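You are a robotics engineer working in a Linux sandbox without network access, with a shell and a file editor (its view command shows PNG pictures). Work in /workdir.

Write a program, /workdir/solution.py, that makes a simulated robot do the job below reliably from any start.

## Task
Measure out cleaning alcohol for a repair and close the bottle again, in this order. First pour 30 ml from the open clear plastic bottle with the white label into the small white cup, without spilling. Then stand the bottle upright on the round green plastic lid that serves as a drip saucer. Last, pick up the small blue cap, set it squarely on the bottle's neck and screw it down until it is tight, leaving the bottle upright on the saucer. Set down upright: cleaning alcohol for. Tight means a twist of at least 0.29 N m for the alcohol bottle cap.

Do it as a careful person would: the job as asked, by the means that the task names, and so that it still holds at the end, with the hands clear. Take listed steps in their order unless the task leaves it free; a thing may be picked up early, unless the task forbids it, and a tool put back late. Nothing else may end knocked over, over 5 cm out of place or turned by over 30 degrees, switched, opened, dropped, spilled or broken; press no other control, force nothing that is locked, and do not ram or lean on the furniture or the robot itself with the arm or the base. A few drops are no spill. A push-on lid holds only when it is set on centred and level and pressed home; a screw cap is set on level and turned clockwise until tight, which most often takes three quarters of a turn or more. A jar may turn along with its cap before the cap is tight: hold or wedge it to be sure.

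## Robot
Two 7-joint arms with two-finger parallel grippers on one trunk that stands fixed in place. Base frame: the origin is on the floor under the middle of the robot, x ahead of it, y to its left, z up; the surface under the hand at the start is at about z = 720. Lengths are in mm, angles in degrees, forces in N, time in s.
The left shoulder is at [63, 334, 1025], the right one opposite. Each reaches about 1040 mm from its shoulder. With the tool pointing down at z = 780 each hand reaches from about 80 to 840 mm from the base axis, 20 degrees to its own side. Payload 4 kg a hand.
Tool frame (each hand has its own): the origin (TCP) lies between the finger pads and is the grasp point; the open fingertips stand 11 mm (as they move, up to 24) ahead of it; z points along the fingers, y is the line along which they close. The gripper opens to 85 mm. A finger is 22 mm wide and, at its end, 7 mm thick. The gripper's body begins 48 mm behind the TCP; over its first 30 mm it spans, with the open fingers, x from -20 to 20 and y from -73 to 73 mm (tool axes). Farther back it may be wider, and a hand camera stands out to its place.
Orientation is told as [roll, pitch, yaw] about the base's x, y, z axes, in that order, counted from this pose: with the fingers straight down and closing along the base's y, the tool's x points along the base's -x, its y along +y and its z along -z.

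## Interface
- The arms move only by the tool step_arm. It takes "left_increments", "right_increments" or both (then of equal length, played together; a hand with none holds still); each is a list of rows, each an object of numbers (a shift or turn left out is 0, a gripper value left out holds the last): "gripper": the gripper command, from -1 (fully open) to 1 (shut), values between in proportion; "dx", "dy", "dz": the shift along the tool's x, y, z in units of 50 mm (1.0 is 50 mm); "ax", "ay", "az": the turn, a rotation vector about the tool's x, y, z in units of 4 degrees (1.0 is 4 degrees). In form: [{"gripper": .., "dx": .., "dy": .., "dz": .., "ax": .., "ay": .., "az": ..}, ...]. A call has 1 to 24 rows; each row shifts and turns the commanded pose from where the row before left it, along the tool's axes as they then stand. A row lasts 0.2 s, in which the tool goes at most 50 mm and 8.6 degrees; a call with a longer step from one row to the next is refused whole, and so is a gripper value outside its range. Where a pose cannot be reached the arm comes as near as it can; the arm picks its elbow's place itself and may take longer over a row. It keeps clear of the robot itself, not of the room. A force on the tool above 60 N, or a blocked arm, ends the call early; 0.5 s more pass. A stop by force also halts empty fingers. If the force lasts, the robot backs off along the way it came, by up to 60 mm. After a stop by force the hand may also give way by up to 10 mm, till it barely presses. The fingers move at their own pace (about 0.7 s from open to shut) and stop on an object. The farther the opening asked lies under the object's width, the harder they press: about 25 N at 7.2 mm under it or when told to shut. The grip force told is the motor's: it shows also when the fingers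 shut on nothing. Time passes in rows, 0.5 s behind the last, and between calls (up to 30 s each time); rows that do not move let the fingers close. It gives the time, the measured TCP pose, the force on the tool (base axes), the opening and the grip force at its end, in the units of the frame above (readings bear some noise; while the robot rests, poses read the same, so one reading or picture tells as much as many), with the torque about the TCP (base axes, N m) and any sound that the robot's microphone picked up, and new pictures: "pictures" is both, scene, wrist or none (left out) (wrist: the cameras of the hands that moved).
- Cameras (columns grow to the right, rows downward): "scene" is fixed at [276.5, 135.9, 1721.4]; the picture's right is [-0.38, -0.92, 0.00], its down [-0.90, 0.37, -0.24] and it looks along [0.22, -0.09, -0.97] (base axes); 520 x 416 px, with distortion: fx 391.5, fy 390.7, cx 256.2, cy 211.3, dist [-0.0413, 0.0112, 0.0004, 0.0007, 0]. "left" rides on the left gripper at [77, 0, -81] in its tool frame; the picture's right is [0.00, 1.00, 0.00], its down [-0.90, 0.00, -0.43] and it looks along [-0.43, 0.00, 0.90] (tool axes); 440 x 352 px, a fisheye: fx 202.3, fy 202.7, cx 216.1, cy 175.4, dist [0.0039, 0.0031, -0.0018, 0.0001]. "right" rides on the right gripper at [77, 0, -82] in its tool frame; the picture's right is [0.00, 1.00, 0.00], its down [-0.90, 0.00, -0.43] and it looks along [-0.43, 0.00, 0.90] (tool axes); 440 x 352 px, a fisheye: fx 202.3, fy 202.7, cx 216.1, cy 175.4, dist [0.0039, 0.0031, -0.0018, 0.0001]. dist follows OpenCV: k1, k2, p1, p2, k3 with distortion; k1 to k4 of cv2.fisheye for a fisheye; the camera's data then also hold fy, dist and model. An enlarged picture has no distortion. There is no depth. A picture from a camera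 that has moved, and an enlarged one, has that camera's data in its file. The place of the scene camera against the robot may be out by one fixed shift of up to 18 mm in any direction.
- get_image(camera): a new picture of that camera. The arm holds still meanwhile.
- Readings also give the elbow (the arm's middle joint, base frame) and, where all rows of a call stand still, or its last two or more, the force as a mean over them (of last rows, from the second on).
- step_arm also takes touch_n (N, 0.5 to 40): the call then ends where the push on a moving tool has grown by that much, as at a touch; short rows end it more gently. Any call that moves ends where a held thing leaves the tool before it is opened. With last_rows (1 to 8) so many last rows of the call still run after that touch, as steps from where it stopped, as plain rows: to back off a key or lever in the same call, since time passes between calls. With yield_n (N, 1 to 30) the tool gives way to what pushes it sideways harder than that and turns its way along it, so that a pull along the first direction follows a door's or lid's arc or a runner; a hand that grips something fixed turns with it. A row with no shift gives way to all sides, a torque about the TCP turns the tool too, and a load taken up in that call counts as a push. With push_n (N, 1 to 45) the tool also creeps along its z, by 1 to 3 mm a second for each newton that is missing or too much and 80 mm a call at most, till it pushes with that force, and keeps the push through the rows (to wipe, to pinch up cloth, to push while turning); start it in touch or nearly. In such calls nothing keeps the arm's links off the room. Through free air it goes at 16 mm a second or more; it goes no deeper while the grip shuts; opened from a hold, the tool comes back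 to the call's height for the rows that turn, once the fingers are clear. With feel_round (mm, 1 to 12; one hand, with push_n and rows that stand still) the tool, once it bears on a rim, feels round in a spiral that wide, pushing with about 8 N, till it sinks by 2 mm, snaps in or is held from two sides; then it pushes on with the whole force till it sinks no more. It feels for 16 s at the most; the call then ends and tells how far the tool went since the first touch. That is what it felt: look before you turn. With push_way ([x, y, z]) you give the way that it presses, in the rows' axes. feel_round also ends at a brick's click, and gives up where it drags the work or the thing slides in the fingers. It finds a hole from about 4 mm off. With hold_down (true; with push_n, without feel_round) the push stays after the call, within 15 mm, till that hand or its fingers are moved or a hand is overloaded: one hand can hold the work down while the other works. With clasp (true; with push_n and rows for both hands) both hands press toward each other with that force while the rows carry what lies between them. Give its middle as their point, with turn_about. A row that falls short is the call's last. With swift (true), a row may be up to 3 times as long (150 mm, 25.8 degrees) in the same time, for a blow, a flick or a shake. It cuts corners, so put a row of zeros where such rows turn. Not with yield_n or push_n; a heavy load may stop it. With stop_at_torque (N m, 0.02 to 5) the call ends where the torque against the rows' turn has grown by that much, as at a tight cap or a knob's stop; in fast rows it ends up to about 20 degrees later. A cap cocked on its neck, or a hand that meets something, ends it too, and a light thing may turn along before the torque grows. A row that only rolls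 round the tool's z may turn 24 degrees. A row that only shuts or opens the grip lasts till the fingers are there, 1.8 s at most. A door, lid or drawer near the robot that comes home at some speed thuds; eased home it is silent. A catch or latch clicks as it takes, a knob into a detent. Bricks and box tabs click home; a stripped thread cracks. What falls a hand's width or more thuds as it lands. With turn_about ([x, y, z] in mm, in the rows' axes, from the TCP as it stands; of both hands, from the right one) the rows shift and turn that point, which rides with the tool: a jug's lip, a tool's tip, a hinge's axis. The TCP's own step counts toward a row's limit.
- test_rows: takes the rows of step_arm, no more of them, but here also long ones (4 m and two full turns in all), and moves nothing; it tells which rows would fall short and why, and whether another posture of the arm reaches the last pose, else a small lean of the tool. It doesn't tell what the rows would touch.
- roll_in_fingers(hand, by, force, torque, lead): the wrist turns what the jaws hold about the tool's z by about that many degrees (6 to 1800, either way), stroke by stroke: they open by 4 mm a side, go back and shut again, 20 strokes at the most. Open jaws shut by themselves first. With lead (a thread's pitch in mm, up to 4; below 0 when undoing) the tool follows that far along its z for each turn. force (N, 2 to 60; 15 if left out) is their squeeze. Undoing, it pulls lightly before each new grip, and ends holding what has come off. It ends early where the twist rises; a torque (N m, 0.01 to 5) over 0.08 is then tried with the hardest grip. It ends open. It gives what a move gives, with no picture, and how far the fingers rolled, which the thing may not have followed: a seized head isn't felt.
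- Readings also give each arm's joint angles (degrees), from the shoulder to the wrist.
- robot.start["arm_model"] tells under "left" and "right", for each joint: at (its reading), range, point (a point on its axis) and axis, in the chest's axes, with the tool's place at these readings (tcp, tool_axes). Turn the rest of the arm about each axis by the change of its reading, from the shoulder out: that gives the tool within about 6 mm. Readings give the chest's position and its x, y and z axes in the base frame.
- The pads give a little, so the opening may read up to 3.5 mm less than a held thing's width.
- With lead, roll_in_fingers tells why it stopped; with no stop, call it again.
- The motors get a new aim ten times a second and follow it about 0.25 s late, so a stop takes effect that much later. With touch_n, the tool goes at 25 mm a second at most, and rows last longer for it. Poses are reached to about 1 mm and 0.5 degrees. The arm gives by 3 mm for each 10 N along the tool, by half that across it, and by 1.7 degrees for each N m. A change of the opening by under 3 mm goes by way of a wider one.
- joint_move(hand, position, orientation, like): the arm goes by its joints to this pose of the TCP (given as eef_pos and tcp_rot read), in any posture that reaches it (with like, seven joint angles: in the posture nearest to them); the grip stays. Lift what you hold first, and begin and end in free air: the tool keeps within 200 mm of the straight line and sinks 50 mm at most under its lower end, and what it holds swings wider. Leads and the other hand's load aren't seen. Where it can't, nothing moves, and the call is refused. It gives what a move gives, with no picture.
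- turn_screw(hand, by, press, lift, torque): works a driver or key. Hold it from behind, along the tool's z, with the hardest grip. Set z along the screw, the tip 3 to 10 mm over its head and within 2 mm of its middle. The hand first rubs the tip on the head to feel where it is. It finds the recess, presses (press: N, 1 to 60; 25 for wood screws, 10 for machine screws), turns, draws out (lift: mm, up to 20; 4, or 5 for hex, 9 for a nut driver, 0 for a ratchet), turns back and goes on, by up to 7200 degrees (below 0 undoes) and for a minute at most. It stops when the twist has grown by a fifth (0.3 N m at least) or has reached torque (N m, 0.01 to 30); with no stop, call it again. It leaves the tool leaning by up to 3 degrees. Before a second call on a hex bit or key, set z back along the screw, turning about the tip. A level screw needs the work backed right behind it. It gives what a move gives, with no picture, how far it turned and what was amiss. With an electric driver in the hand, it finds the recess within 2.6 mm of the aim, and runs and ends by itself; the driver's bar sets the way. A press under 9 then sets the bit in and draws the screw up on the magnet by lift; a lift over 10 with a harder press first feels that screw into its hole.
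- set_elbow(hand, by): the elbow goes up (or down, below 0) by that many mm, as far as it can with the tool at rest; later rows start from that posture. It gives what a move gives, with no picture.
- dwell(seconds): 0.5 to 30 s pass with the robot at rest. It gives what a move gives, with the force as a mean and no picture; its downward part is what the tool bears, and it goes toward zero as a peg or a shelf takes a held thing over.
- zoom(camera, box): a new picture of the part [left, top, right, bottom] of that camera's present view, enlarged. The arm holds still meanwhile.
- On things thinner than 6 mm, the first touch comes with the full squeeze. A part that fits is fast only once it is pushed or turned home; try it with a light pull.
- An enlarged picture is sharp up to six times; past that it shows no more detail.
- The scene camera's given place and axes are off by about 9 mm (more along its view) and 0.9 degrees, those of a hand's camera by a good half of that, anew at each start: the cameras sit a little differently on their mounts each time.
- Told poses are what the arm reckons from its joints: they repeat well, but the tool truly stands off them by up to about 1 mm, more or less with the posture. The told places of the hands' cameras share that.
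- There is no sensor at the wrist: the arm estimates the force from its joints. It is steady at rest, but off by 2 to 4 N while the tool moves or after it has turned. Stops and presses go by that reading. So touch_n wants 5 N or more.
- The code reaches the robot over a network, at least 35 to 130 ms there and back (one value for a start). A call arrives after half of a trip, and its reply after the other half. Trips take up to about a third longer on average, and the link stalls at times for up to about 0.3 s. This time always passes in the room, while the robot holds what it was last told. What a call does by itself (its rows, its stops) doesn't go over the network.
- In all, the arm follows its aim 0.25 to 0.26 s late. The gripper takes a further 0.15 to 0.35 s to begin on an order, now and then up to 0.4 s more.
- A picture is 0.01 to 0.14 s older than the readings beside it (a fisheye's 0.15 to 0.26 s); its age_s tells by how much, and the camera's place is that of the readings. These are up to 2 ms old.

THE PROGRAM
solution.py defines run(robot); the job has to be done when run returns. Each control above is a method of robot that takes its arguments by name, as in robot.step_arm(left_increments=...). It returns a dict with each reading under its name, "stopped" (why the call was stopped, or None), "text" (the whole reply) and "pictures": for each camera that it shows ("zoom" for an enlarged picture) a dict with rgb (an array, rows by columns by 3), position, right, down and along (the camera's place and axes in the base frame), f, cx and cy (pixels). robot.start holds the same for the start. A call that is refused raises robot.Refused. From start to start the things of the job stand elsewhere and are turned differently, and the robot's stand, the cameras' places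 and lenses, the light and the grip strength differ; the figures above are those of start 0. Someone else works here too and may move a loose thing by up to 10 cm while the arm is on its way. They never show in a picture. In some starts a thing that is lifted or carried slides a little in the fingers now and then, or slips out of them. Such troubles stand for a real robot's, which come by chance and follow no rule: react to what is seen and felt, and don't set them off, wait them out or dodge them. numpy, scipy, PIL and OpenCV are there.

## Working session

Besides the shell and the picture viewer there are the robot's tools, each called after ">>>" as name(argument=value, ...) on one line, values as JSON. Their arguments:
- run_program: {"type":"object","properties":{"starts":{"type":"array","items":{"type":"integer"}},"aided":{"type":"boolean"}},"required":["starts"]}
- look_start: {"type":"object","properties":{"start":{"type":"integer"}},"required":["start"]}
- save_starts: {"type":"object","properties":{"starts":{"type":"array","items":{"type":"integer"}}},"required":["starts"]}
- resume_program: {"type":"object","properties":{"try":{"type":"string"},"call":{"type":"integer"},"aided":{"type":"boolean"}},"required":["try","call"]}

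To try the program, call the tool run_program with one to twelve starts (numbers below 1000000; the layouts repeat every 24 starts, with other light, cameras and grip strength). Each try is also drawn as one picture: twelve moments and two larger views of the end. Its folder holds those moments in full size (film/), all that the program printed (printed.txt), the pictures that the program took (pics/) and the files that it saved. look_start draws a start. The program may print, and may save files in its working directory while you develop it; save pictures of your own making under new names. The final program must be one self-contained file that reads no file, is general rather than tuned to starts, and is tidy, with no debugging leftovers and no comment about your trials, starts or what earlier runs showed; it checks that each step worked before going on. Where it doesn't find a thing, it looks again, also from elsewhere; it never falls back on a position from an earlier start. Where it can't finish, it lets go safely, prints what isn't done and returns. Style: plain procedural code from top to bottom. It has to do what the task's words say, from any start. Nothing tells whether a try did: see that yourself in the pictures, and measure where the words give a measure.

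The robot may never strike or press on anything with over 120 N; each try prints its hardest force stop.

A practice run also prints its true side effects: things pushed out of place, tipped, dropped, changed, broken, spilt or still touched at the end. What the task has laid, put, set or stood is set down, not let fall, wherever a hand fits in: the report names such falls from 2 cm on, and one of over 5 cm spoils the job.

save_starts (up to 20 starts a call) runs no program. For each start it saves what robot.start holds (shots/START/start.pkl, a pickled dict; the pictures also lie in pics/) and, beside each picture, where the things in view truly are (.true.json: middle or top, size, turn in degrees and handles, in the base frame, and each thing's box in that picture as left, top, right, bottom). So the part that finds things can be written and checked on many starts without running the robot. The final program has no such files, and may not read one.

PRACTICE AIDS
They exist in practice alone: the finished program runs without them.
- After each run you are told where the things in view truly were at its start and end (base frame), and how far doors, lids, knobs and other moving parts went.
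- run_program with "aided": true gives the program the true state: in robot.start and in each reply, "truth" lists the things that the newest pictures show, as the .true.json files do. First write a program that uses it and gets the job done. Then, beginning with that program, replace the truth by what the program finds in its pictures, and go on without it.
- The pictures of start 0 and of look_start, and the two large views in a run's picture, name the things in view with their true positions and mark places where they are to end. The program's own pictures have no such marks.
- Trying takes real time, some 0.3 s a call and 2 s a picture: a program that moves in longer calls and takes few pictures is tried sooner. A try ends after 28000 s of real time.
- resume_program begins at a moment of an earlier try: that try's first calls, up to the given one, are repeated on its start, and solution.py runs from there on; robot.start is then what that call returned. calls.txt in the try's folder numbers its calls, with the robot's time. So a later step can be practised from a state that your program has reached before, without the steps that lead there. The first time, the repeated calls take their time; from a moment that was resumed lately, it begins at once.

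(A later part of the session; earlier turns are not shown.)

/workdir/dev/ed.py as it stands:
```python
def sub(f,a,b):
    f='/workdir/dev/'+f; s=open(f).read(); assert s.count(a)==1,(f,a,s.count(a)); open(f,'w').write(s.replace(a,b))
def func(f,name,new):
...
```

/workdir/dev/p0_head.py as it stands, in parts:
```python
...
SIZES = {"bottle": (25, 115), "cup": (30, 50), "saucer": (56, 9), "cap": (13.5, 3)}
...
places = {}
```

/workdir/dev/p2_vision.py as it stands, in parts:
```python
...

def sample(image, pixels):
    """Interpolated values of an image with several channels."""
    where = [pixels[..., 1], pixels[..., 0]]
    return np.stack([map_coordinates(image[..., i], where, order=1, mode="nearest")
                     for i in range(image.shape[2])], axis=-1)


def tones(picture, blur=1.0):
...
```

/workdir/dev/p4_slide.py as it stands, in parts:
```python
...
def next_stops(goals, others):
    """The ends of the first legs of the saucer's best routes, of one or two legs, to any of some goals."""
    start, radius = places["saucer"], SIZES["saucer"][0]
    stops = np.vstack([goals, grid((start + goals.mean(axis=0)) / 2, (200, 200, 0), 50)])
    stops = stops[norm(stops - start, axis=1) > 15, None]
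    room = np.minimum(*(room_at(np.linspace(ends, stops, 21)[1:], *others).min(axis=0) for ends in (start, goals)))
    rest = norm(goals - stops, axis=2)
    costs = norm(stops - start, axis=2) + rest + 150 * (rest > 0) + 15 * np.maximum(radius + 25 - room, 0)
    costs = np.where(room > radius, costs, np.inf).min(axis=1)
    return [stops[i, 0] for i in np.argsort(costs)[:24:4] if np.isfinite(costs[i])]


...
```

```bash
cd /workdir; cat dev/p5_bottle.py
```

```text
# ---------------------------------------------------------------- taking and carrying the bottle

def grasp_way(heading, dip, height, behind):
    """Stops on the way to a grip round the standing bottle."""
    stops = [(places["bottle"] - towards(heading) * (behind + back) + UP * (height + up), aim(heading, dip))
             for back, up in ((105, 90), (55, 10), (0, 0))]
    return [aloft(*stops[0]), *stops]


def lifting_options(hand):
    onward = flat(TABLE_MIDDLE) + UP * TRAVEL_HEIGHT, aim(outward(hand, TABLE_MIDDLE), 15)
    for turn in range(-90, 91, 10):
        way = grasp_way(outward(hand, places["bottle"]) + turn, 15, 50, 3)
        yield abs(turn) / 200, [*way, way[1], onward]


def close_on_bottle(options):
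    move_exactly("left", *come_near("left", "bottle", options, partial(posts, "cup"), 3)[0])
    set_opening("left", 57)
    set_opening("left", 0)
    if not holds("left", BOTTLE_WIDTH):
        raise RuntimeError("the fingers did not close on the bottle")


def let_go_of_bottle():
    set_opening("left", 57)
    set_opening("left", FULL_OPENING)
    state["grip"] = None
    position, axes = pose("left")
    back = -unit(flat(axes[:, 2]))
    move("left", (position + back * 25 + UP * 25, axes), (position + back * 70 + UP * 90, axes), step=12)


def note_grip(foot, axis):
    """Keep the bottle's pose in the tool frame, where the pads hold it midway between them."""
    position, axes = pose("left")
    foot, axis = np.array([foot - position, axis]) @ axes * [1, 0, 1]
    across = np.array([0.0, -1.0, 0.0])
    state["grip"] = foot, np.column_stack([np.cross(across, unit(axis)), across, unit(axis)])


def held_bottle():
    """The held bottle's foot and axes; their x lies along the hand's heading."""
    position, axes = pose("left")
    return position + axes @ state["grip"][0], axes @ state["grip"][1]


def hand_for(foot, frame):
    axes = frame @ state["grip"][1].T
    return foot - axes @ state["grip"][0], axes


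def upright_at(foot):
    """The hand's pose with the bottle upright on a given foot, at the present heading."""
    return hand_for(foot, rotation(UP * heading_of(held_bottle()[1][:, 0])))


def see_held_bottle():
    """Measure anew how the bottle sits in the fingers."""
    foot, frame = held_bottle()
    picture = holds("left", BOTTLE_WIDTH) and close_up("left", foot, *SIZES["bottle"], axes=frame)
    found = picture and locate_in_fingers(picture, SHAPES["bottle"], foot, frame, pose("left")[1])
    if not found or found["score"] < LEAST_SCORES["bottle"]:
        raise RuntimeError("the bottle is not seen in the fingers")
    note_grip(found["place"], found["axes"][:, 2])


def well_held():
    """Whether the bottle still sits about where the fingers took it."""
    foot, frame = state["grip"]
    ahead, _, height = -foot @ frame
    return abs(ahead + 3) < 7 and abs(height - 50) < 12 and abs(lean_of(frame[:, 2]) - 105) < 8


def take_bottle():
    """Have the bottle in a good grip, setting it down first if it has slid."""
    if state["grip"] and not well_held():
        put_bottle_aside()
    if not state["grip"]:
        close_on_bottle(lifting_options)
        note_grip(places["bottle"], UP)
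        see_held_bottle()


def carrying_options(goal, onward):
    """Ways to carry the upright bottle to a pose of the hand: low where possible, or else over things."""
    foot = held_bottle()[0]
    goal_height = (goal[0] + goal[1] @ state["grip"][0])[2]
    for height, back, aside in CARRY_WAYS:
        lifted = upright_at(flat(foot) + UP * (TABLE + height))
        over = goal[0] + UP * (TABLE + height - goal_height), goal[1]
        axes = lifted[1] @ rotation(turn_between(lifted[1], goal[1]) / 2)
        halfway = (lifted[0] + over[0]) / 2 - unit(flat(axes[:, 2])) * back + axes[:, 1] * aside, axes
        yield height / 70 + np.hypot(back, aside) / 700, [pose("left"), lifted, halfway, over, goal, *onward]


def carry(options, purpose):
    """Carry the bottle by the best of some options, and return what else that option tells."""
    foot = held_bottle()[0]
    obstacles = posts("cup") + [post for post in posts("saucer") if norm(flat(post[0] - foot)) > 95]
    for _, way, *rest in islice(ranked("left", options, obstacles), 12):
        if in_reach("left", way[1:]):
            move("left", way[1], step=6, turn=2)
            move("left", *way[2:4], step=14, turn=4)
            see_held_bottle()
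            return rest
    raise RuntimeError(f"the left arm has no free way to {purpose}")


def set_bottle_down(spot):
    """Bring the bottle upright over a spot near by, sink until it stands, and let go."""
    foot = held_bottle()[0]
    level = UP * max(foot[2], TABLE + 20)
    move("left", upright_at(flat(foot) + level), upright_at(flat(spot) + level), step=10, turn=2)
    for _ in range(3):
        see_held_bottle()
        move("left", upright_at(spot + UP * 9), step=6, turn=2)
        touched = touch_down("left", 16)
        see_held_bottle()
        foot, frame = held_bottle()
        if touched and foot[2] < spot[2] + 3.5 and lean_of(frame[:, 2]) < 4:
            places["bottle"] = flat(foot) + UP * spot[2]
            let_go_of_bottle()
            return
    raise RuntimeError("the bottle did not come to stand")


def put_bottle_aside():
    below = flat(held_bottle()[0]) + UP * TABLE
    spots = grid(below, (120, 120, 0), 30)
    options = [(cost + norm(spot - below) / 100, way, spot)
               for spot in spots[room_at(spots, "cup", "saucer", "cap") > 45]
               for cost, way in carrying_options(upright_at(spot + UP * 18), [])]
    set_bottle_down(*carry(options, "a free spot"))


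def standing_options():
    """Ways to a stop beside the saucer, from where it can be seen."""
    for turn in range(-75, 76, 15):
        heading = outward("left", places["saucer"]) + turn
        frame = rotation(UP * heading)
        over = hand_for(places["saucer"] + UP * SAUCER_FLOOR, frame)
        for side in (-50, 50):
            beside = hand_for(places["saucer"] - towards(heading + side) * 120 + UP * 18, frame)
            ease = rate("left", [beside, over], posts("cup"))[0]
            for cost, way in carrying_options(beside, [(over[0] + UP * 90, over[1])]) if ease > 0 else ():
                yield cost + abs(turn) / 200 - ease, way


def stand_bottle_on_saucer():
    for _ in range(5):
        if capping_reach(places["saucer"]) >= CAPPING_REACH:
            clear_hands()
            fetch_saucer()
        take_bottle()
        planned = places["saucer"]
        carry(standing_options(), "the saucer")
        see_from_carry("saucer")
        if norm(places["saucer"] - planned) < 10:
            set_bottle_down(places["saucer"] + UP * SAUCER_FLOOR)
            if settle("left", "bottle") and sight("left", "saucer") and on_saucer():
                return
    raise RuntimeError("the bottle did not get onto the saucer")


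def on_saucer():
    return norm(flat(places["bottle"] - places["saucer"])) < 20


def see_from_carry(name):
    """See a thing from the hand that carries the bottle, or else search for it with free hands."""
    if not (settle("left", name) or search("scene", name, TABLE_MIDDLE, TABLE_REACH)):
        clear_hands()
        find_again(name)
        raise RuntimeError(f"the {name} was not where it had been")


# ---------------------------------------------------------------- pouring

def pouring_pose(heading, side, tilt):
    """The hand's pose with the bottle tilted to one side of the heading, towards the cup."""
    ahead = towards(heading + side)
    tilted = rotation(np.cross(UP, ahead) * tilt)
    back, height = (np.interp(tilt, LIP_WAY[:, 0], column) for column in LIP_WAY.T[1:])
    lip = places["cup"] - towards(heading + 55 * np.sign(side)) * back + UP * height
    return hand_for(lip - tilted @ (ahead * MOUTH_RADIUS + UP * MOUTH_HEIGHT), tilted @ rotation(UP * heading))


def pouring_options():
    for turn in range(-90, 91, 15):
        heading = outward("left", places["cup"]) + turn
        for side in (-80, -65, 65, 80):
            tilting = [pouring_pose(heading, side, tilt) for tilt in (0, 45, 92)]
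            ease = rate("left", tilting, [])[0]
            for cost, way in carrying_options(tilting[0], []) if ease > 0 else ():
                yield cost + abs(turn) / 300 - abs(side) / 50 - ease, way, heading, side


def tilt_bottle(heading, side, end, turn):
    start = lean_of(held_bottle()[1][:, 2])
    tilts = np.linspace(start, end, int(abs(end - start) / turn) + 2)[1:]
    move("left", *(pouring_pose(heading, side, tilt) for tilt in tilts), step=12)


def cup_volume():
    """The liquid in the cup in ml, from the height at which its tint ends on the far wall."""
    picture = close_up("left", places["cup"], *SIZES["cup"], margin=4)
    found = picture and locate(picture, SHAPES["cup"], places["cup"], 4.5, 1)
    if not found or found["score"] < LEAST_SCORES["cup"]:
        raise RuntimeError("the cup is no longer seen in its place")
    heights = np.arange(0, 45, 0.25)
    radii = np.interp(heights, *CUP_INSIDE)
    far_side = np.radians(heading_of(found["place"] - picture["position"])) + np.linspace(-0.5, 0.5, 41)
    wall = found["place"] + np.array([ring(radius, height, far_side) for radius, height in zip(radii, heights)])
    tint = sample(tones(picture, 1.5), project(picture, wall))[..., 1:].sum(axis=2)
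    fall = gaussian_filter1d(np.median(tint[:-8] - tint[8:], axis=1), 1.5)
    level = heights[4:-4][fall.argmax()] if fall.max() > 0.022 else 0
    return np.pi * (radii[(heights > CUP_FLOOR) & (heights <= level)] ** 2).sum() * 0.25 / 1000


def trickle(heading, side, limit, volume):
    """Tilt on up to a limit while watching the cup, until the dose is in or the flow has had its time."""
    # A rippling surface reads about 2 ml low.
    enough = max(DOSE - 2, volume + 1.5)
    tilt_bottle(heading, side, 72, 5)
    for tilt in [*np.linspace(75, limit, 7), *[None] * 8]:
        before, volume = volume, cup_volume()
        if volume + np.clip(volume - before, 0, 2) >= enough:
            return
        if tilt:
            see_held_bottle()
            tilt_bottle(heading, side, tilt, 1)
        else:
            call("dwell", seconds=0.5)


def pour():
    limit = FLOW_TILT + (DOSE + 1) / FLOW_PER_DEGREE
    for _ in range(10):
        take_bottle()
        planned = places["cup"]
        heading, side = carry(pouring_options(), "the cup")
        see_from_carry("cup")
        see_held_bottle()
        if norm(places["cup"] - planned) > 10 or not well_held():
            continue
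        move("left", pouring_pose(heading, side, 0), step=10, turn=2)
        volume = cup_volume()
        if volume < DOSE - 2:
            try:
                trickle(heading, side, limit, volume)
            finally:
                tilt_bottle(heading, side, 0, 3.5)
            call("dwell", seconds=1)
            volume = cup_volume()
            see_held_bottle()
        if volume >= DOSE - 2:
            print(f"The cup holds {volume:.1f} ml.")
            return
        limit += min(0.7 * (DOSE - volume) / FLOW_PER_DEGREE, 3)
    raise RuntimeError("the dose did not get into the cup")
```

```bash
cd /workdir; cat dev/p6_cap.py dev/p7_main.py; for f in dbg.py build.sh begin.py t5.py ed.py traced.txt show.py; do echo "#### $f"; cat dev/$f; done
```

```text
# ---------------------------------------------------------------- fetching the cap

def pinch_pose(place, heading, dip):
    """The hand's pose with the lowest part of the fingertips at a place."""
    axes = aim(heading, dip)
    return place - axes @ [10 * np.sign(dip - 90), 0, 23], axes


def pinch_way(heading, dip):
    """Stops on the way down to a pinch of the cap."""
    grip, axes = pinch_pose(places["cap"], heading, dip)
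    stops = [(grip + UP * 20 - axes[:, 2] * 70, axes), (grip + UP * 14, axes), (grip, axes)]
    return [aloft(*stops[0]), *stops]


def pinch_cap(hand, options, obstacles):
    """Pinch the cap, lift it a little and return the rest of the chosen way."""
    _, (grip, axes), *onward = come_near(hand, "cap", options, obstacles, 2)
    set_opening(hand, 35)
    move_exactly(hand, grip + UP * 10, axes)
    if not touch_down(hand, 17):
        raise RuntimeError("the fingertips did not come down beside the cap")
    say("touch", pose(hand)[0] - grip)
    play(hand, [{}] * 5 + [{"gripper": gripper_value(CAP_WIDTH - 4)}] + [{}] * 6,
         push_n=7, push_way=(-UP @ axes).tolist())
    say("pinched", pose(hand)[0] - grip, reading(hand, "opening"), reading(hand, "grasp_force"))
    shift(hand, UP * 15, step=4)
    if not holds(hand, CAP_WIDTH):
        raise RuntimeError("the fingers did not get hold of the cap")
    return onward


def lay_cap_down(hand):
    if not touch_down(hand, 23):
        raise RuntimeError("the cap did not come down on the table")
    shift(hand, UP * 1.5)
    set_opening(hand, 45)
    shift(hand, UP * 30, step=8)


def relaying_options(hand):
    """Ways to take the cap to a roomy spot; an upturned one is there tipped beyond upright."""
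    spots = grid(TABLE_MIDDLE, (260, 300, 0), 20)
    room = np.minimum(room_at(spots) + 50, room_at(spots, "bottle", "cup", "saucer"))
    costs = (norm(spots - places["cap"], axis=1) + 8 * np.maximum(125 - room, 0)
             + 8 * np.maximum(np.abs(capping_reach(spots) - 550) - 110, 0))
    turn_over = state["upturned"] and room_at(places["cap"], "saucer") > 20
    for rank, spot in enumerate(spots[np.argsort(costs)[:30:10]]):
        ahead = outward(hand, spot)
        for turn in range(-150, 151, 30):
            heading = outward(hand, places["cap"]) + turn
            cost = rank / 5 + abs(turn) / 300 + (hand == "left") / 3
            way = [pinch_pose(places["cap"] + UP * 15, heading, 55), pinch_pose(spot + UP * 15, ahead, 55)]
            yield cost + 2, [*pinch_way(heading, 55), *way, pinch_pose(spot + UP * 90, ahead, 80)]
            for aside in (-140, -90, 90, 140) if turn_over else ():
                way = [pinch_pose(places["cap"] + UP * 15, heading, 30), pinch_pose(spot + UP * 22, ahead, 60),
                       *(pinch_pose(spot + UP * height, ahead + aside, dip)
                         for height, dip in ((25, 90), (15, 135), (90, 90)))]
                yield cost + abs(aside) / 1000, [*pinch_way(heading, 30), *way]


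def relay_cap():
    obstacles = partial(posts, "bottle", "cup")
    hand = handiest(relaying_options, obstacles(), "get at the cap")
    *way, lookout = pinch_cap(hand, relaying_options, obstacles)
    move(hand, *way, step=15)
    lay_cap_down(hand)
    places["cap"] = flat(lookout[0]) + UP * TABLE
    move(hand, lookout)
    set_opening(hand, FULL_OPENING)
    if not settle(hand, "cap"):
        raise RuntimeError("the cap is not where it was laid")
    park(hand)


def picking_options(holder, hand):
    """Ways to pick up the cap and bring it over the bottle, crosswise to the hand that holds that."""
    across = heading_of(holder[1][:, 2]) + 90
    offset = flat(places["cap"] - places["bottle"])
    over = [pinch_pose(places["bottle"] + UP * 160, across - turn, 90) for turn in (0, 100)]
    for turn in range(-150, 151, 30):
        for extra, near in enumerate((max(1 - 130 / norm(offset), 0), 0)):
            way = [pinch_pose(places["cap"] - offset * part + UP * height, across + turn, 90)
                   for part, height in ((0, 15), (near, 15), (near, 160))]
            yield abs(turn) / 300 + extra / 3, [*pinch_way(across + turn, 90), *way, *over]


def around_holder(holder):
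    """The obstacles for the right hand while the left one holds the bottle."""
    centres, radii = arm_balls("left", *holder, postures("left", *holder)[1])
    return posts("bottle", "cup") + list(zip(centres, radii, centres[:, 2] + radii))


def holding_options(hand):
    """Ways to take hold of the bottle on the saucer that leave room to pick up the cap."""
    for turn in range(-75, 76, 15):
        way = grasp_way(outward(hand, places["bottle"]) + turn, 8, 52, 10)
        ease = 1
        if "cap" in places:
            obstacles = around_holder(way[-1])
            pick = best_of("right", picking_options(way[-1], "right"), obstacles)
            ease = rate("right", pick[1], obstacles)[0] if pick else 0
        if ease > 0:
            yield abs(turn) / 200 - ease, way


def ready_cap():
    """Shift the cap, or turn it over, until it lies the right way up where it can be picked up."""
    for _ in range(5):
        if (not state["upturned"] and room_at(places["cap"], "saucer") > 30
                and best_of("left", holding_options("left"), posts("cup"))):
            return
        relay_cap()
    raise RuntimeError("the cap did not come to lie ready")


def pick_up_cap():
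    holder = pose("left")
    way = pinch_cap("right", partial(picking_options, holder), partial(around_holder, holder))
    if state["upturned"]:
        raise RuntimeError("the cap is upside down")
    move("right", *way[1:-1], step=20)


# ---------------------------------------------------------------- screwing the cap on

def see_part(camera, shape, foot, lean=0.01):
    """Find the bottle's neck, or the cap while it is off the table, near where it should be."""
    picture = close_up(camera, foot, 14, 15)
    found = picture and locate(picture, shape, foot, 9, 2, lean)
    if not found or found["score"] < 0.4:
        raise RuntimeError(f"the {camera} camera does not show the {'neck' if shape is NECK else 'cap'}")
    return found


def see_held_cap(camera, lean=0.01):
    if not holds("right", CAP_WIDTH):
        raise RuntimeError("the cap has left the fingers")
    position, axes = pose("right")
    return see_part(camera, LIFTED_CAP, position + axes[:, 2] * CAP_AHEAD, lean)


def seat_cap():
    """Line the cap up with the neck, each camera judging across its view, and lower it onto the thread."""
    guess = places["bottle"] + UP * (MOUTH_HEIGHT - NECK_HEIGHT)
    call("dwell", seconds=0.5)
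    neck = see_part("left", NECK, guess)["place"]
    gap = see_part("right", NECK, guess)["place"] - see_held_cap("right")["place"]
    position, axes = pose("right")
    position = flat(position + gap) + UP * (guess[2] + NECK_HEIGHT + 4 + CAP_AHEAD)
    along, across = unit(flat(pose("left")[1][:, 2])), pose("left")[1][:, 1]
    for nudge in (0, 1.5, -3):
        position = position + along * nudge
        for _ in range(4):
            move_exactly("right", position, axes)
            cap = see_held_cap("left", lean=8)
            slant = np.degrees(np.cross(cap["axes"][:, 2], UP) @ along)
            top = cap["place"] + cap["axes"][:, 2] * CAP_HEIGHT
            aside = (neck - top) @ across
            if abs(aside) < 0.6 and abs(slant) < 1.5:
                break
            upright = rotation(along * slant) @ axes
            position = position + across * aside + (axes - upright)[:, 2] * (CAP_AHEAD - CAP_HEIGHT)
            axes = upright
        hover = pose("right")[0][2]
        touched = touch_down("right", 20)
        standing = top[2] - (hover - pose("right")[0][2]) - neck[2] - NECK_HEIGHT
        say("standing", standing, pose("right")[0][2] - places["bottle"][2])
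        if touched and 4.7 < standing < 9 and holds("right", CAP_WIDTH):
            play("right", [{}] * 3 + [{"az": 3}] * 8, push_n=5, stop_at_torque=0.25)
            del places["cap"]
            set_opening("right", 40)
            return
    raise RuntimeError("the cap did not settle on the thread")


def tighten_cap():
    """Take the seated cap deeper between the fingers and turn it until it is tight."""
    middle = pose("right")[0] + pose("right")[1][:, 2] * (CAP_AHEAD - CAP_HEIGHT)
    axes = aim(heading_of(pose("left")[1][:, 2]) + 90, 90)
    for twist in TIGHT_TWISTS:
        move_exactly("right", flat(middle) + UP * (places["bottle"][2] + 135), axes)
        stopped = call("roll_in_fingers", hand="right", by=540, force=15, torque=twist, lead=3)["text"]
        set_opening("right", 45)
        if "rose to the torque" in stopped:
            return
    raise RuntimeError("the cap did not become tight")


def see_closed_bottle(hand):
    cap = see_part(hand, LIFTED_CAP, places["bottle"] + UP * (118 - CAP_HEIGHT), lean=8)
    if lean_of(cap["axes"][:, 2]) > 4:
        raise RuntimeError("the cap does not sit squarely")


def close_bottle():
    ready_cap()
    close_on_bottle(holding_options)
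    pick_up_cap()
    seat_cap()
    tighten_cap()
    shift("right", UP * 50, step=15)
    see_closed_bottle("left")
    park("right")
    let_go_of_bottle()
    clear_hands()


# ---------------------------------------------------------------- the job

def clear_hands():
    """Set down whatever is carried, open both hands and take them to their rests."""
    if state["grip"] and holds("left", BOTTLE_WIDTH):
        put_bottle_aside()
    for hand in ("right", "left"):
        rise(hand)
        if reading(hand, "opening") < FULL_OPENING - 5:
            set_opening(hand, FULL_OPENING)
        park(hand)


def look_around():
    clear_hands()
    pictures = survey("left") + survey("right")
    for name in SHAPES:
        if name not in places:
            find_again(name)
    chart_room(pictures)


def run(robot):
    cameras = ("scene", "left", "right")
    places.clear()
    state.update(robot=robot, now=robot.start, views={}, grip=None, home=None, upturned=False,
                 mounts=dict.fromkeys(cameras, np.zeros(6)), doubts=dict.fromkeys(cameras, 8.0))
    for step in (look_around, fetch_saucer, pour, stand_bottle_on_saucer, close_bottle, return_saucer):
        step()
#### dbg.py


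# ---- development wrapper
import pickle, time, warnings, traceback
np.set_printoptions(precision=1, suppress=True, linewidth=200)
TRUE = {}; LOG = []
_N = {'bottle': 'bottle', 'cup': 'cup', 'lid': 'saucer', 'cap': 'cap'}
CALLS = [0]
def _truth(r):
    for t in r.get('truth', []):
        n = _N.get(t['name'].split()[-1])
        if n:
            new = np.array(t['centre'][:2] + [t['foot_top_z'][0]], float)
            TRUE[n] = new; TRUE[n + '_'] = (t['yaw'], t['tilt'])
def say(*a):
    with open('log.txt', 'a') as f: print('[%d %.0fs]' % (CALLS[0], state['now']['clock']), *a, file=f)
_call = call
def call(control, **k):
    try:
        r = _call(control, **k)
    except Exception as e:
        CALLS[0] += 1; say('REFUSED', control, str(e)[:200]); raise
    CALLS[0] += 1; _truth(r)
    if r.get('stopped'): say('stopped:', control, r['stopped'][:110])
    if control == 'test_rows' and 'fall short' in r['text']: say('SHORT', r['text'][:300])
    for line in r['text'].splitlines():
        if 'sound' in line: say(line[:150])
    if control == 'roll_in_fingers': say([l for l in r['text'].splitlines() if l.split(':')[0] in ('fingers rolled', 'strokes', 'stopped')], r['right_eef_pos'], r['right_tcp_rot'], r['right_moment'], r['right_opening'])
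    return r
def keep(kind, **k):
    LOG.append(dict(kind=kind, n=CALLS[0], truth=dict(TRUE), now={a: b for a, b in state['now'].items() if a != 'pictures'}, **k))
_locate = locate
def locate(picture, shape, guess, *a):
    f = _locate(picture, shape, guess, *a)
    n = ([k for k in SHAPES if SHAPES[k] is shape] + ['neck' if shape is NECK else 'ucap' if shape is UPTURNED_CAP else 'lcap'])[0]
    if n in ('neck', 'lcap'): say('     lean', f['axes'][:2, 2] * 57.3, 'dz %.1f' % (f['place'] - guess)[2], [TRUE.get(k) for k in (('bottle', 'bottle_') if n == 'neck' else ('cap', 'cap_'))])
    say('  fit', n, '%.2f' % f['score'], f['place'], 'd=%d' % norm(f['place'] - picture['position']), 'from guess', (f['place'] - guess)[:2], *(['ERR', f['place'] - TRUE[n]] if n in TRUE else []))
    keep(n, f=f)
    return f
_lif = locate_in_fingers
def locate_in_fingers(picture, shape, foot, frame, tool, *a):
    f = _lif(picture, shape, foot, frame, tool, *a)
    say('  held %.2f' % f['score'], 'slid', (f['place'] - foot) @ frame, 'swung', turn_between(frame, f['axes']), 'tcp in thing', (pose('left' if shape is SHAPES['bottle'] else 'right')[0] - f['place']) @ f['axes'])
    keep('held', f=f)
    return f
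_true_up = true_up
def true_up(hand, s):
    t = time.time(); r = _true_up(hand, s)
    say('MOUNT', hand, state['mounts'][hand][:3], state['mounts'][hand][3:] * 10, '%.1fs' % (time.time() - t))
    return r
def _trace(name):
    f = globals()[name]
    def g(*a, **k):
        say('>>', name, *[x for x in a if isinstance(x, (str, float, int)) or (isinstance(x, np.ndarray) and x.size < 4)])
        r = f(*a, **k)
        if isinstance(r, (float, int, bool, np.bool_, np.ndarray)): say('<<', name, r if isinstance(r, np.ndarray) else round(float(r), 2))
        return r
    globals()[name] = g
for _n in TRACED.split():
    if _n in globals(): _trace(_n)
_run = run
def run(robot):
    _truth(robot.start)
    try:
        _run(robot)
    except Exception:
        print(traceback.format_exc()[-600:]); say(traceback.format_exc())
    say('END', TRUE)
    pickle.dump(LOG, open('log.pkl', 'wb'))
#### build.sh
#!/bin/bash
# usage: build.sh            -> final file
#        build.sh dbg [test] -> with logging (and a test's own run)
cd /workdir
cat dev/p[0-9]_*.py > solution.py
if [ "$1" = dbg ]; then
  [ -n "$2" ] && cat "$2" >> solution.py
  echo "TRACED = '''$(cat dev/traced.txt)'''" >> solution.py
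  cat dev/dbg.py >> solution.py
fi
python3 -m py_compile solution.py && wc -l solution.py
#### begin.py
def begin(robot):
    cameras = ("scene", "left", "right")
    state.update(robot=robot, now=robot.start, views={}, grip=None, home=np.array([748.,25,720]), upturned=False, mounts={c: np.zeros(6) for c in cameras}, doubts={c: 1.5 for c in cameras})
    state['mounts']['right']=np.array([.8,1.2,-2.9,-.08,.29,.08]); state['mounts']['left']=np.array([1.5, 0.4, 3.1, 0.11000000000000001, 0.8, 0.16999999999999998]); state['doubts']['scene']=8
    places.update(bottle=np.array([659,-50.9,723]),saucer=np.array([659,-51.4,720]),cup=np.array([651.,241,720]),cap=np.array([550.6,-104,720]))
    G=grid(TABLE_MIDDLE,(*TABLE_REACH,0),4); state['room']=np.minimum(G[:,0]-320,norm(G-[525,-255,720],axis=1)-35).reshape(221,221).T[...,None]
    wide_view('right'); wide_view('left')
#### t5.py
def begin(robot):
    cameras = ("scene", "left", "right")
    state.update(robot=robot, now=robot.start, views={}, grip=None, home=np.array([748.,25,720]), upturned=False, mounts={c: np.zeros(6) for c in cameras}, doubts={c: 1.5 for c in cameras})
    state['mounts']['right']=np.array([.8,1.2,-2.9,-.08,.29,.08]); state['mounts']['left']=np.array([1.5, 0.4, 3.1, 0.11000000000000001, 0.8, 0.16999999999999998]); state['doubts']['scene']=8
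    places.update(bottle=np.array([659,-50.9,723]),saucer=np.array([659,-51.4,720]),cup=np.array([651.,241,720]),cap=np.array([550.6,-104,720]))
    G=grid(TABLE_MIDDLE,(*TABLE_REACH,0),4); state['room']=np.minimum(G[:,0]-320,norm(G-[525,-255,720],axis=1)-35).reshape(221,221).T[...,None]
    wide_view('right'); wide_view('left')
def run(robot):
    begin(robot)
    set_opening('right',85); park('right'); let_go_of_bottle(); clear_hands()
    for l in lookouts('right'):
        swing('right',[l]); say('FOUND',bool(search('right','cap',TABLE_MIDDLE,TABLE_REACH)),state['upturned'])
    park('right')
    close_bottle()
    return_saucer()


#### ed.py
def sub(f,a,b):
    f='/workdir/dev/'+f; s=open(f).read(); assert s.count(a)==1,(f,a,s.count(a)); open(f,'w').write(s.replace(a,b))
def func(f,name,new):
    f='/workdir/dev/'+f; s=open(f).read(); a=s.index('def %s('%name); b=s.find('\n\n\n',a)
    open(f,'w').write(s[:a]+new.strip('\n')+(s[b:] if b>0 else '\n') if new.strip() else s[:a]+s[b+3:])
#### traced.txt
survey search take_bottle carry come_near find_again slide_saucer cup_volume trickle put_bottle_aside set_bottle_down stand_bottle_on_saucer close_bottle relay_cap ready_cap pick_up_cap seat_cap tighten_cap return_saucer clear_hands
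#### show.py
# usage: show.py rundir cols size kinds|- from to
exec(open('/workdir/dev/core.py').read())
L=pickle.load(open(sys.argv[1]+'/log.pkl','rb')); kinds=sys.argv[4].split(','); a,b=(int(x) for x in (sys.argv[5:7] or (0,9999)))
L=[x for x in L if (kinds==['-'] or x['kind'] in kinds) and a<=x['n']<=b and 'f' in x]
mont([draw(x['f']) for x in L],int(sys.argv[2]),'/tmp/m.png',int(sys.argv[3]),['%d %s %.2f'%(x['n'],x['kind'],x['f']['score']) for x in L])
```

```bash
cd /workdir; python3 - <<'E'
exec(open('dev/ed.py').read())
func('p2_vision.py','sample','''
def sample(image, pixels):
    """Interpolated values of an image with several channels."""
    where = pixels.reshape(-1, 2).T[::-1]
    values = [map_coordinates(image[..., i], where, order=1, mode="nearest") for i in range(image.shape[2])]
    return np.stack(values, axis=-1).reshape(*pixels.shape[:-1], image.shape[2])
''')
sub('p4_slide.py','''    start, radius = places["saucer"], SIZES["saucer"][0]
''','''    if not len(goals):
        raise RuntimeError("there is no room for the saucer within reach")
    start, radius = places["saucer"], SIZES["saucer"][0]
''')
E
dev/build.sh dbg dev/t5.py
```

```text
1407 solution.py
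```

>>> resume_program(try="018_start0", call=315, aided=true)

```text
start 0: the program ran to its end; ended at 392 s after 62 calls; force stops 0; side effects: dish was pushed out of place; picture: runs/022_start0/film.png
truly, at the start (base frame, mm): cleaning alcohol bottle middle [400.0, 193.0, 777.0], turned 6.0 degrees; parts washing cup middle [651.0, 241.0, 745.0], turned -153.0 degrees; green plastic lid middle [748.0, 26.0, 724.0], turned 176.0 degrees; alcohol bottle cap middle [550.0, -105.0, 721.0], turned 90.0 degrees; blackened fuse middle [550.0, -255.0, 723.0], turned 100.0 degrees; glass fuse middle [500.0, -255.0, 723.0], turned 100.0 degrees; dusting brush middle [548.0, -415.0, 724.0], turned 10.0 degrees
truly, at the end (base frame, mm): cleaning alcohol bottle middle [659.0, -50.0, 780.0], turned 50.0 degrees; parts washing cup middle [651.0, 241.0, 745.0], turned -153.0 degrees; green plastic lid middle [658.0, -51.0, 724.0], turned 173.0 degrees; alcohol bottle cap middle [659.0, -50.0, 843.0], turned 57.0 degrees; dusting brush middle [548.0, -415.0, 724.0], turned 10.0 degrees; sorting tray middle [430.0, -540.0, 731.0], turned 90.0 degrees; grey 9 V battery middle [578.0, -500.0, 728.0], turned -180.0 degrees; blue 9 V battery middle [578.0, -540.0, 728.0], turned -180.0 degrees; glass fuse middle [500.0, -255.0, 723.0], turned 100.0 degrees; blackened fuse middle [550.0, -255.0, 723.0], turned 100.0 degrees
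truly, parts that move: tool drawer slides from 0 (shut) to 280 (open) mm: 0 at the start, 0 to 0 on the way, 0 at the end; spares drawer slides from 0 (shut) to 280 (open) mm: 0 at the start, 0 to 0 on the way, 0 at the end
  r = f(*a, **k)
  File "solution.py", line 1281, in close_bottle
    close_on_bottle(holding_options)
    ~~~~~~~~~~~~~~~^^^^^^^^^^^^^^^^^
  File "solution.py", line 838, in close_on_bottle
    move_exactly("left", *come_near("left", "bottle", options, partial(posts, "cup"), 3)[0])
                          ~~~~~~~~~^^^^^^^^^^^^^^^^^^^^^^^^^^^^^^^^^^^^^^^^^^^^^^^^^^^^^
  File "solution.py", line 1393, in g
    r = f(*a, **k)
  File "solution.py", line 732, in come_near
    raise RuntimeError(f"the {name} could not be seen from near by")
RuntimeError: the bottle could not be seen from near by
```

```bash
cd /workdir; cut -c1-200 runs/022_start0/log.txt | head -100; tail -n 70 runs/022_start0/calls.txt | cut -c1-150 | head -30
```

```text
[10 320s] >> clear_hands
[14 333s] >> search right cap [680.  60. 720.]
[16 333s]   fit cap 0.35 [726.3 -14.2 717.6] d=503 from guess [-17.7  -6.2] ERR [  67.3   35.8 -123.4]
[16 333s]   fit ucap 0.56 [735.9 -14.7 723.9] d=503 from guess [-8.1 -6.7]
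[16 333s] FOUND False False
[17 343s] >> search right cap [680.  60. 720.]
[19 343s]   fit cap 0.34 [724.3  46.7 722. ] d=480 from guess [-7.7 -1.3] ERR [  65.3   96.7 -119. ]
[19 343s]   fit ucap 0.50 [724.4  39.6 722.3] d=476 from guess [-7.6 -8.4]
[19 343s] FOUND False False
[20 351s] >> search right cap [680.  60. 720.]
[22 351s]   fit cap 0.33 [622.6 -21.3 718.6] d=368 from guess [ 2.6 -1.3] ERR [ -36.4   28.7 -122.4]
[22 351s]   fit ucap 0.38 [623.3 -21.4 721.4] d=365 from guess [ 3.3 -1.4]
[22 351s] FOUND False False
[23 356s] >> search right cap [680.  60. 720.]
[25 356s]   fit cap 0.29 [724.1 -32.5 722.6] d=383 from guess [-3.9 -8.5] ERR [  65.1   17.5 -118.4]
[25 356s]   fit ucap 0.43 [722.8 -32.5 720.1] d=384 from guess [-5.2 -8.5]
[25 356s] FOUND False False
[26 364s] >> close_bottle
[26 364s] >> ready_cap
[26 364s] >> come_near left bottle 3
[30 376s]   fit bottle 0.42 [660.  -50.3 727.4] d=286 from guess [1.  0.6] ERR [ 1.  -0.3  4.4]
[30 376s] >> search left bottle [659.  -50.9 723. ]
[32 376s]   fit bottle 0.29 [665.5 -57.4 721.7] d=296 from guess [ 6.5 -6.5] ERR [ 6.5 -7.4 -1.3]
[33 376s]   fit bottle 0.08 [563.3 -11.1 724.5] d=255 from guess [ 8.3 23.8] ERR [-95.7  38.9   1.5]
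[34 376s]   fit bottle 0.08 [701.8  58.9 723.6] d=264 from guess [-13.2  17.8] ERR [ 42.8 108.9   0.6]
[36 379s]   fit bottle 0.41 [659.6 -50.2 727.1] d=286 from guess [0.6 0.7] ERR [ 0.6 -0.2  4.1]
[36 379s] >> search left bottle [659.  -50.9 723. ]
[38 379s]   fit bottle 0.43 [659.4 -49.9 727.2] d=286 from guess [0.4 1. ] ERR [0.4 0.1 4.2]
[40 380s]   fit bottle 0.42 [659.3 -49.9 727.3] d=286 from guess [-0.1  0. ] ERR [0.3 0.1 4.3]
[40 380s] >> search left bottle [659.4 -49.9 723. ]
[42 380s]   fit bottle 0.43 [659.6 -49.6 727.4] d=286 from guess [0.2 0.3] ERR [0.6 0.4 4.4]
[45 383s]   fit bottle 0.47 [660.3 -51.  722.3] d=198 from guess [ 0.7 -1.4] ERR [ 1.3 -1.  -0.7]
[47 384s]   fit bottle 0.46 [660.  -51.1 723.4] d=198 from guess [-0.3 -0.1] ERR [ 1.  -1.1  0.4]
[50 386s]   fit bottle 0.42 [659.6 -50.9 723.4] d=156 from guess [-0.4  0.2] ERR [ 0.6 -0.9  0.4]
[50 386s] >> search left bottle [660.  -51.1 723. ]
[52 386s]   fit bottle 0.40 [659.7 -50.8 723.5] d=156 from guess [-8.3 12.3] ERR [ 0.7 -0.8  0.5]
[53 386s]   fit bottle 0.19 [698.1  -1.1 724.2] d=155 from guess [ 18.1 -18. ] ERR [39.1 48.9  1.2]
[54 386s]   fit bottle 0.17 [611.5 -50.5 724.9] d=150 from guess [ 19.6 -23.4] ERR [-47.5  -0.5   1.9]
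[56 388s]   fit bottle 0.41 [659.6 -50.8 723.6] d=155 from guess [-0.4  0.3] ERR [ 0.6 -0.8  0.6]
[56 388s] >> search left bottle [660.  -51.1 723. ]
[58 388s]   fit bottle 0.42 [659.6 -50.9 723.5] d=156 from guess [-8.4 12.2] ERR [ 0.6 -0.9  0.5]
[59 388s]   fit bottle 0.20 [697.3  -1.7 724.5] d=155 from guess [ 21.3 -18.6] ERR [38.3 48.3  1.5]
[60 388s]   fit bottle 0.20 [609.8 -49.9 722.5] d=152 from guess [ 17.8 -22.8] ERR [-49.2   0.1  -0.5]
[62 392s] Traceback (most recent call last):
  File "solution.py", line 1403, in run
    _run(robot)
    ~~~~^^^^^^^
  File "solution.py", line 1334, in run
    close_bottle()
    ~~~~~~~~~~~~^^
  File "solution.py", line 1393, in g
    r = f(*a, **k)
  File "solution.py", line 1281, in close_bottle
    close_on_bottle(holding_options)
    ~~~~~~~~~~~~~~~^^^^^^^^^^^^^^^^^
  File "solution.py", line 838, in close_on_bottle
    move_exactly("left", *come_near("left", "bottle", options, partial(posts, "cup"), 3)[0])
                          ~~~~~~~~~^^^^^^^^^^^^^^^^^^^^^^^^^^^^^^^^^^^^^^^^^^^^^^^^^^^^^
  File "solution.py", line 1393, in g
    r = f(*a, **k)
  File "solution.py", line 732, in come_near
    raise RuntimeError(f"the {name} could not be seen from near by")
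RuntimeError: the bottle could not be seen from near by

[62 392s] END {'bottle': array([659., -50., 723.]), 'bottle_': (50.0, 0), 'cup': array([651., 241., 720.]), 'cup_': (-153.0, 0), 'saucer': array([658., -51., 720.]), 'saucer_': (173.0, 0), 'cap': arra
308 296.0 s step_arm
309 296.0 s test_rows
310 298.8 s step_arm
311 302.3 s step_arm
312 302.4 s test_rows
313 303.7 s step_arm
314 303.7 s test_rows
315 307.5 s step_arm
316 307.5 s get_image
317 307.6 s get_image
318 309.7 s step_arm
319 309.8 s test_rows
320 311.1 s step_arm
321 314.3 s joint_move
322 316.1 s step_arm
323 317.8 s step_arm
324 317.8 s test_rows
325 320.4 s step_arm
326 320.4 s test_rows
327 321.5 s step_arm
328 328.7 s joint_move
329 333.0 s joint_move
330 333.1 s get_image
331 333.2 s zoom
332 342.6 s joint_move
333 342.6 s get_image
334 342.7 s zoom
335 351.1 s joint_move
336 351.1 s get_image
337 351.2 s zoom
```

View /workdir/runs/022_start0/film.png

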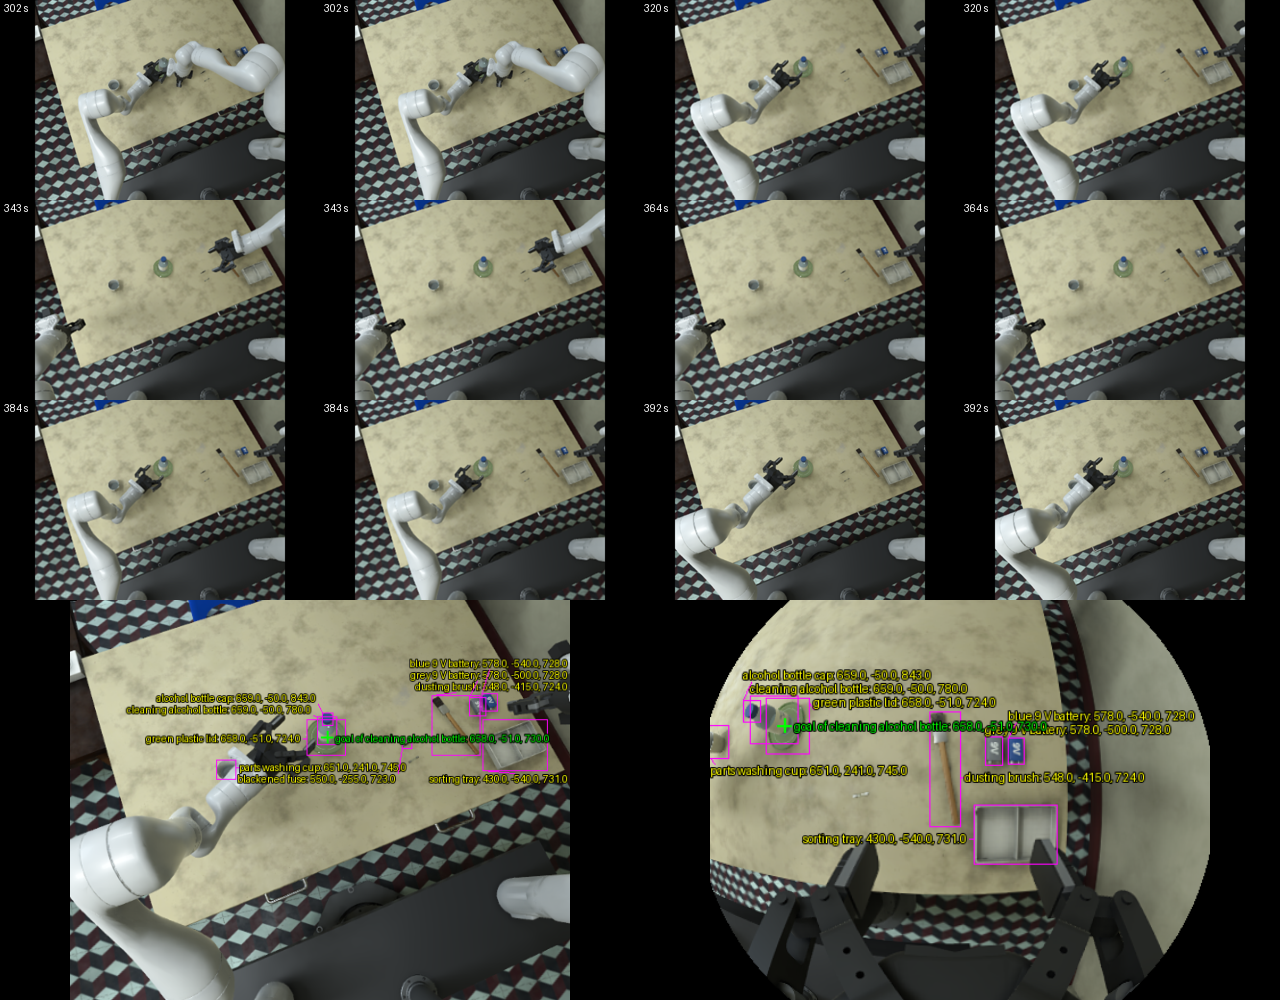

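```bash
cd /workdir; python3 dev/show.py runs/022_start0 3 420 bottle 30 52; sed -n 255,275p runs/018_start0/calls.txt; grep -n "^\[2[56][0-9] " runs/018_start0/log.txt | cut -c1-150
```

```text
255 253.9 s step_arm
256 253.9 s zoom
257 255.7 s step_arm
258 257.4 s step_arm
259 257.4 s test_rows
260 260.0 s step_arm
261 260.0 s zoom
262 261.3 s dwell
263 261.3 s zoom
264 261.6 s zoom
265 263.4 s test_rows
266 264.5 s step_arm
267 266.8 s joint_move
268 266.9 s test_rows
269 268.4 s step_arm
270 268.4 s zoom
271 269.7 s dwell
272 269.7 s zoom
273 270.0 s test_rows
274 271.5 s step_arm
275 271.6 s zoom
183:[251 249s]   held 0.64 slid [ 0.3 -0.  -0.1] swung [-0. -0.  0.] tcp in thing [-2.9 -0.  48.8]
184:[253 251s] >> touch_down left 16
185:[255 254s] stopped: step_arm stopped in row 13 (left hand): the force on the tool changed by as much as was asked; the commanded pose now l
186:[255 254s] << touch_down 1.0
187:[256 254s]   held 0.64 slid [ 0.3  0.1 -0.2] swung [-0.  -0.1  0. ] tcp in thing [-3.2 -0.1 49.1]
188:[261 260s]   fit bottle 0.63 [660.  -50.8 724. ] d=265 from guess [0.5 0.4] ERR [ 2.  -0.8  1. ]
189:[263 261s]   fit bottle 0.63 [659.4 -51.1 723.2] d=265 from guess [-0.7 -0.2] ERR [ 1.4 -1.1  0.2]
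190:[264 261s]   fit saucer 0.72 [659.  -51.4 720.7] d=267 from guess [ 0.2 -0.6] ERR [ 1.  -0.4  0.7]
191:[264 261s] >> close_bottle
192:[264 261s] >> fetch_cap
193:[264 261s] >> come_near left bottle 3
```

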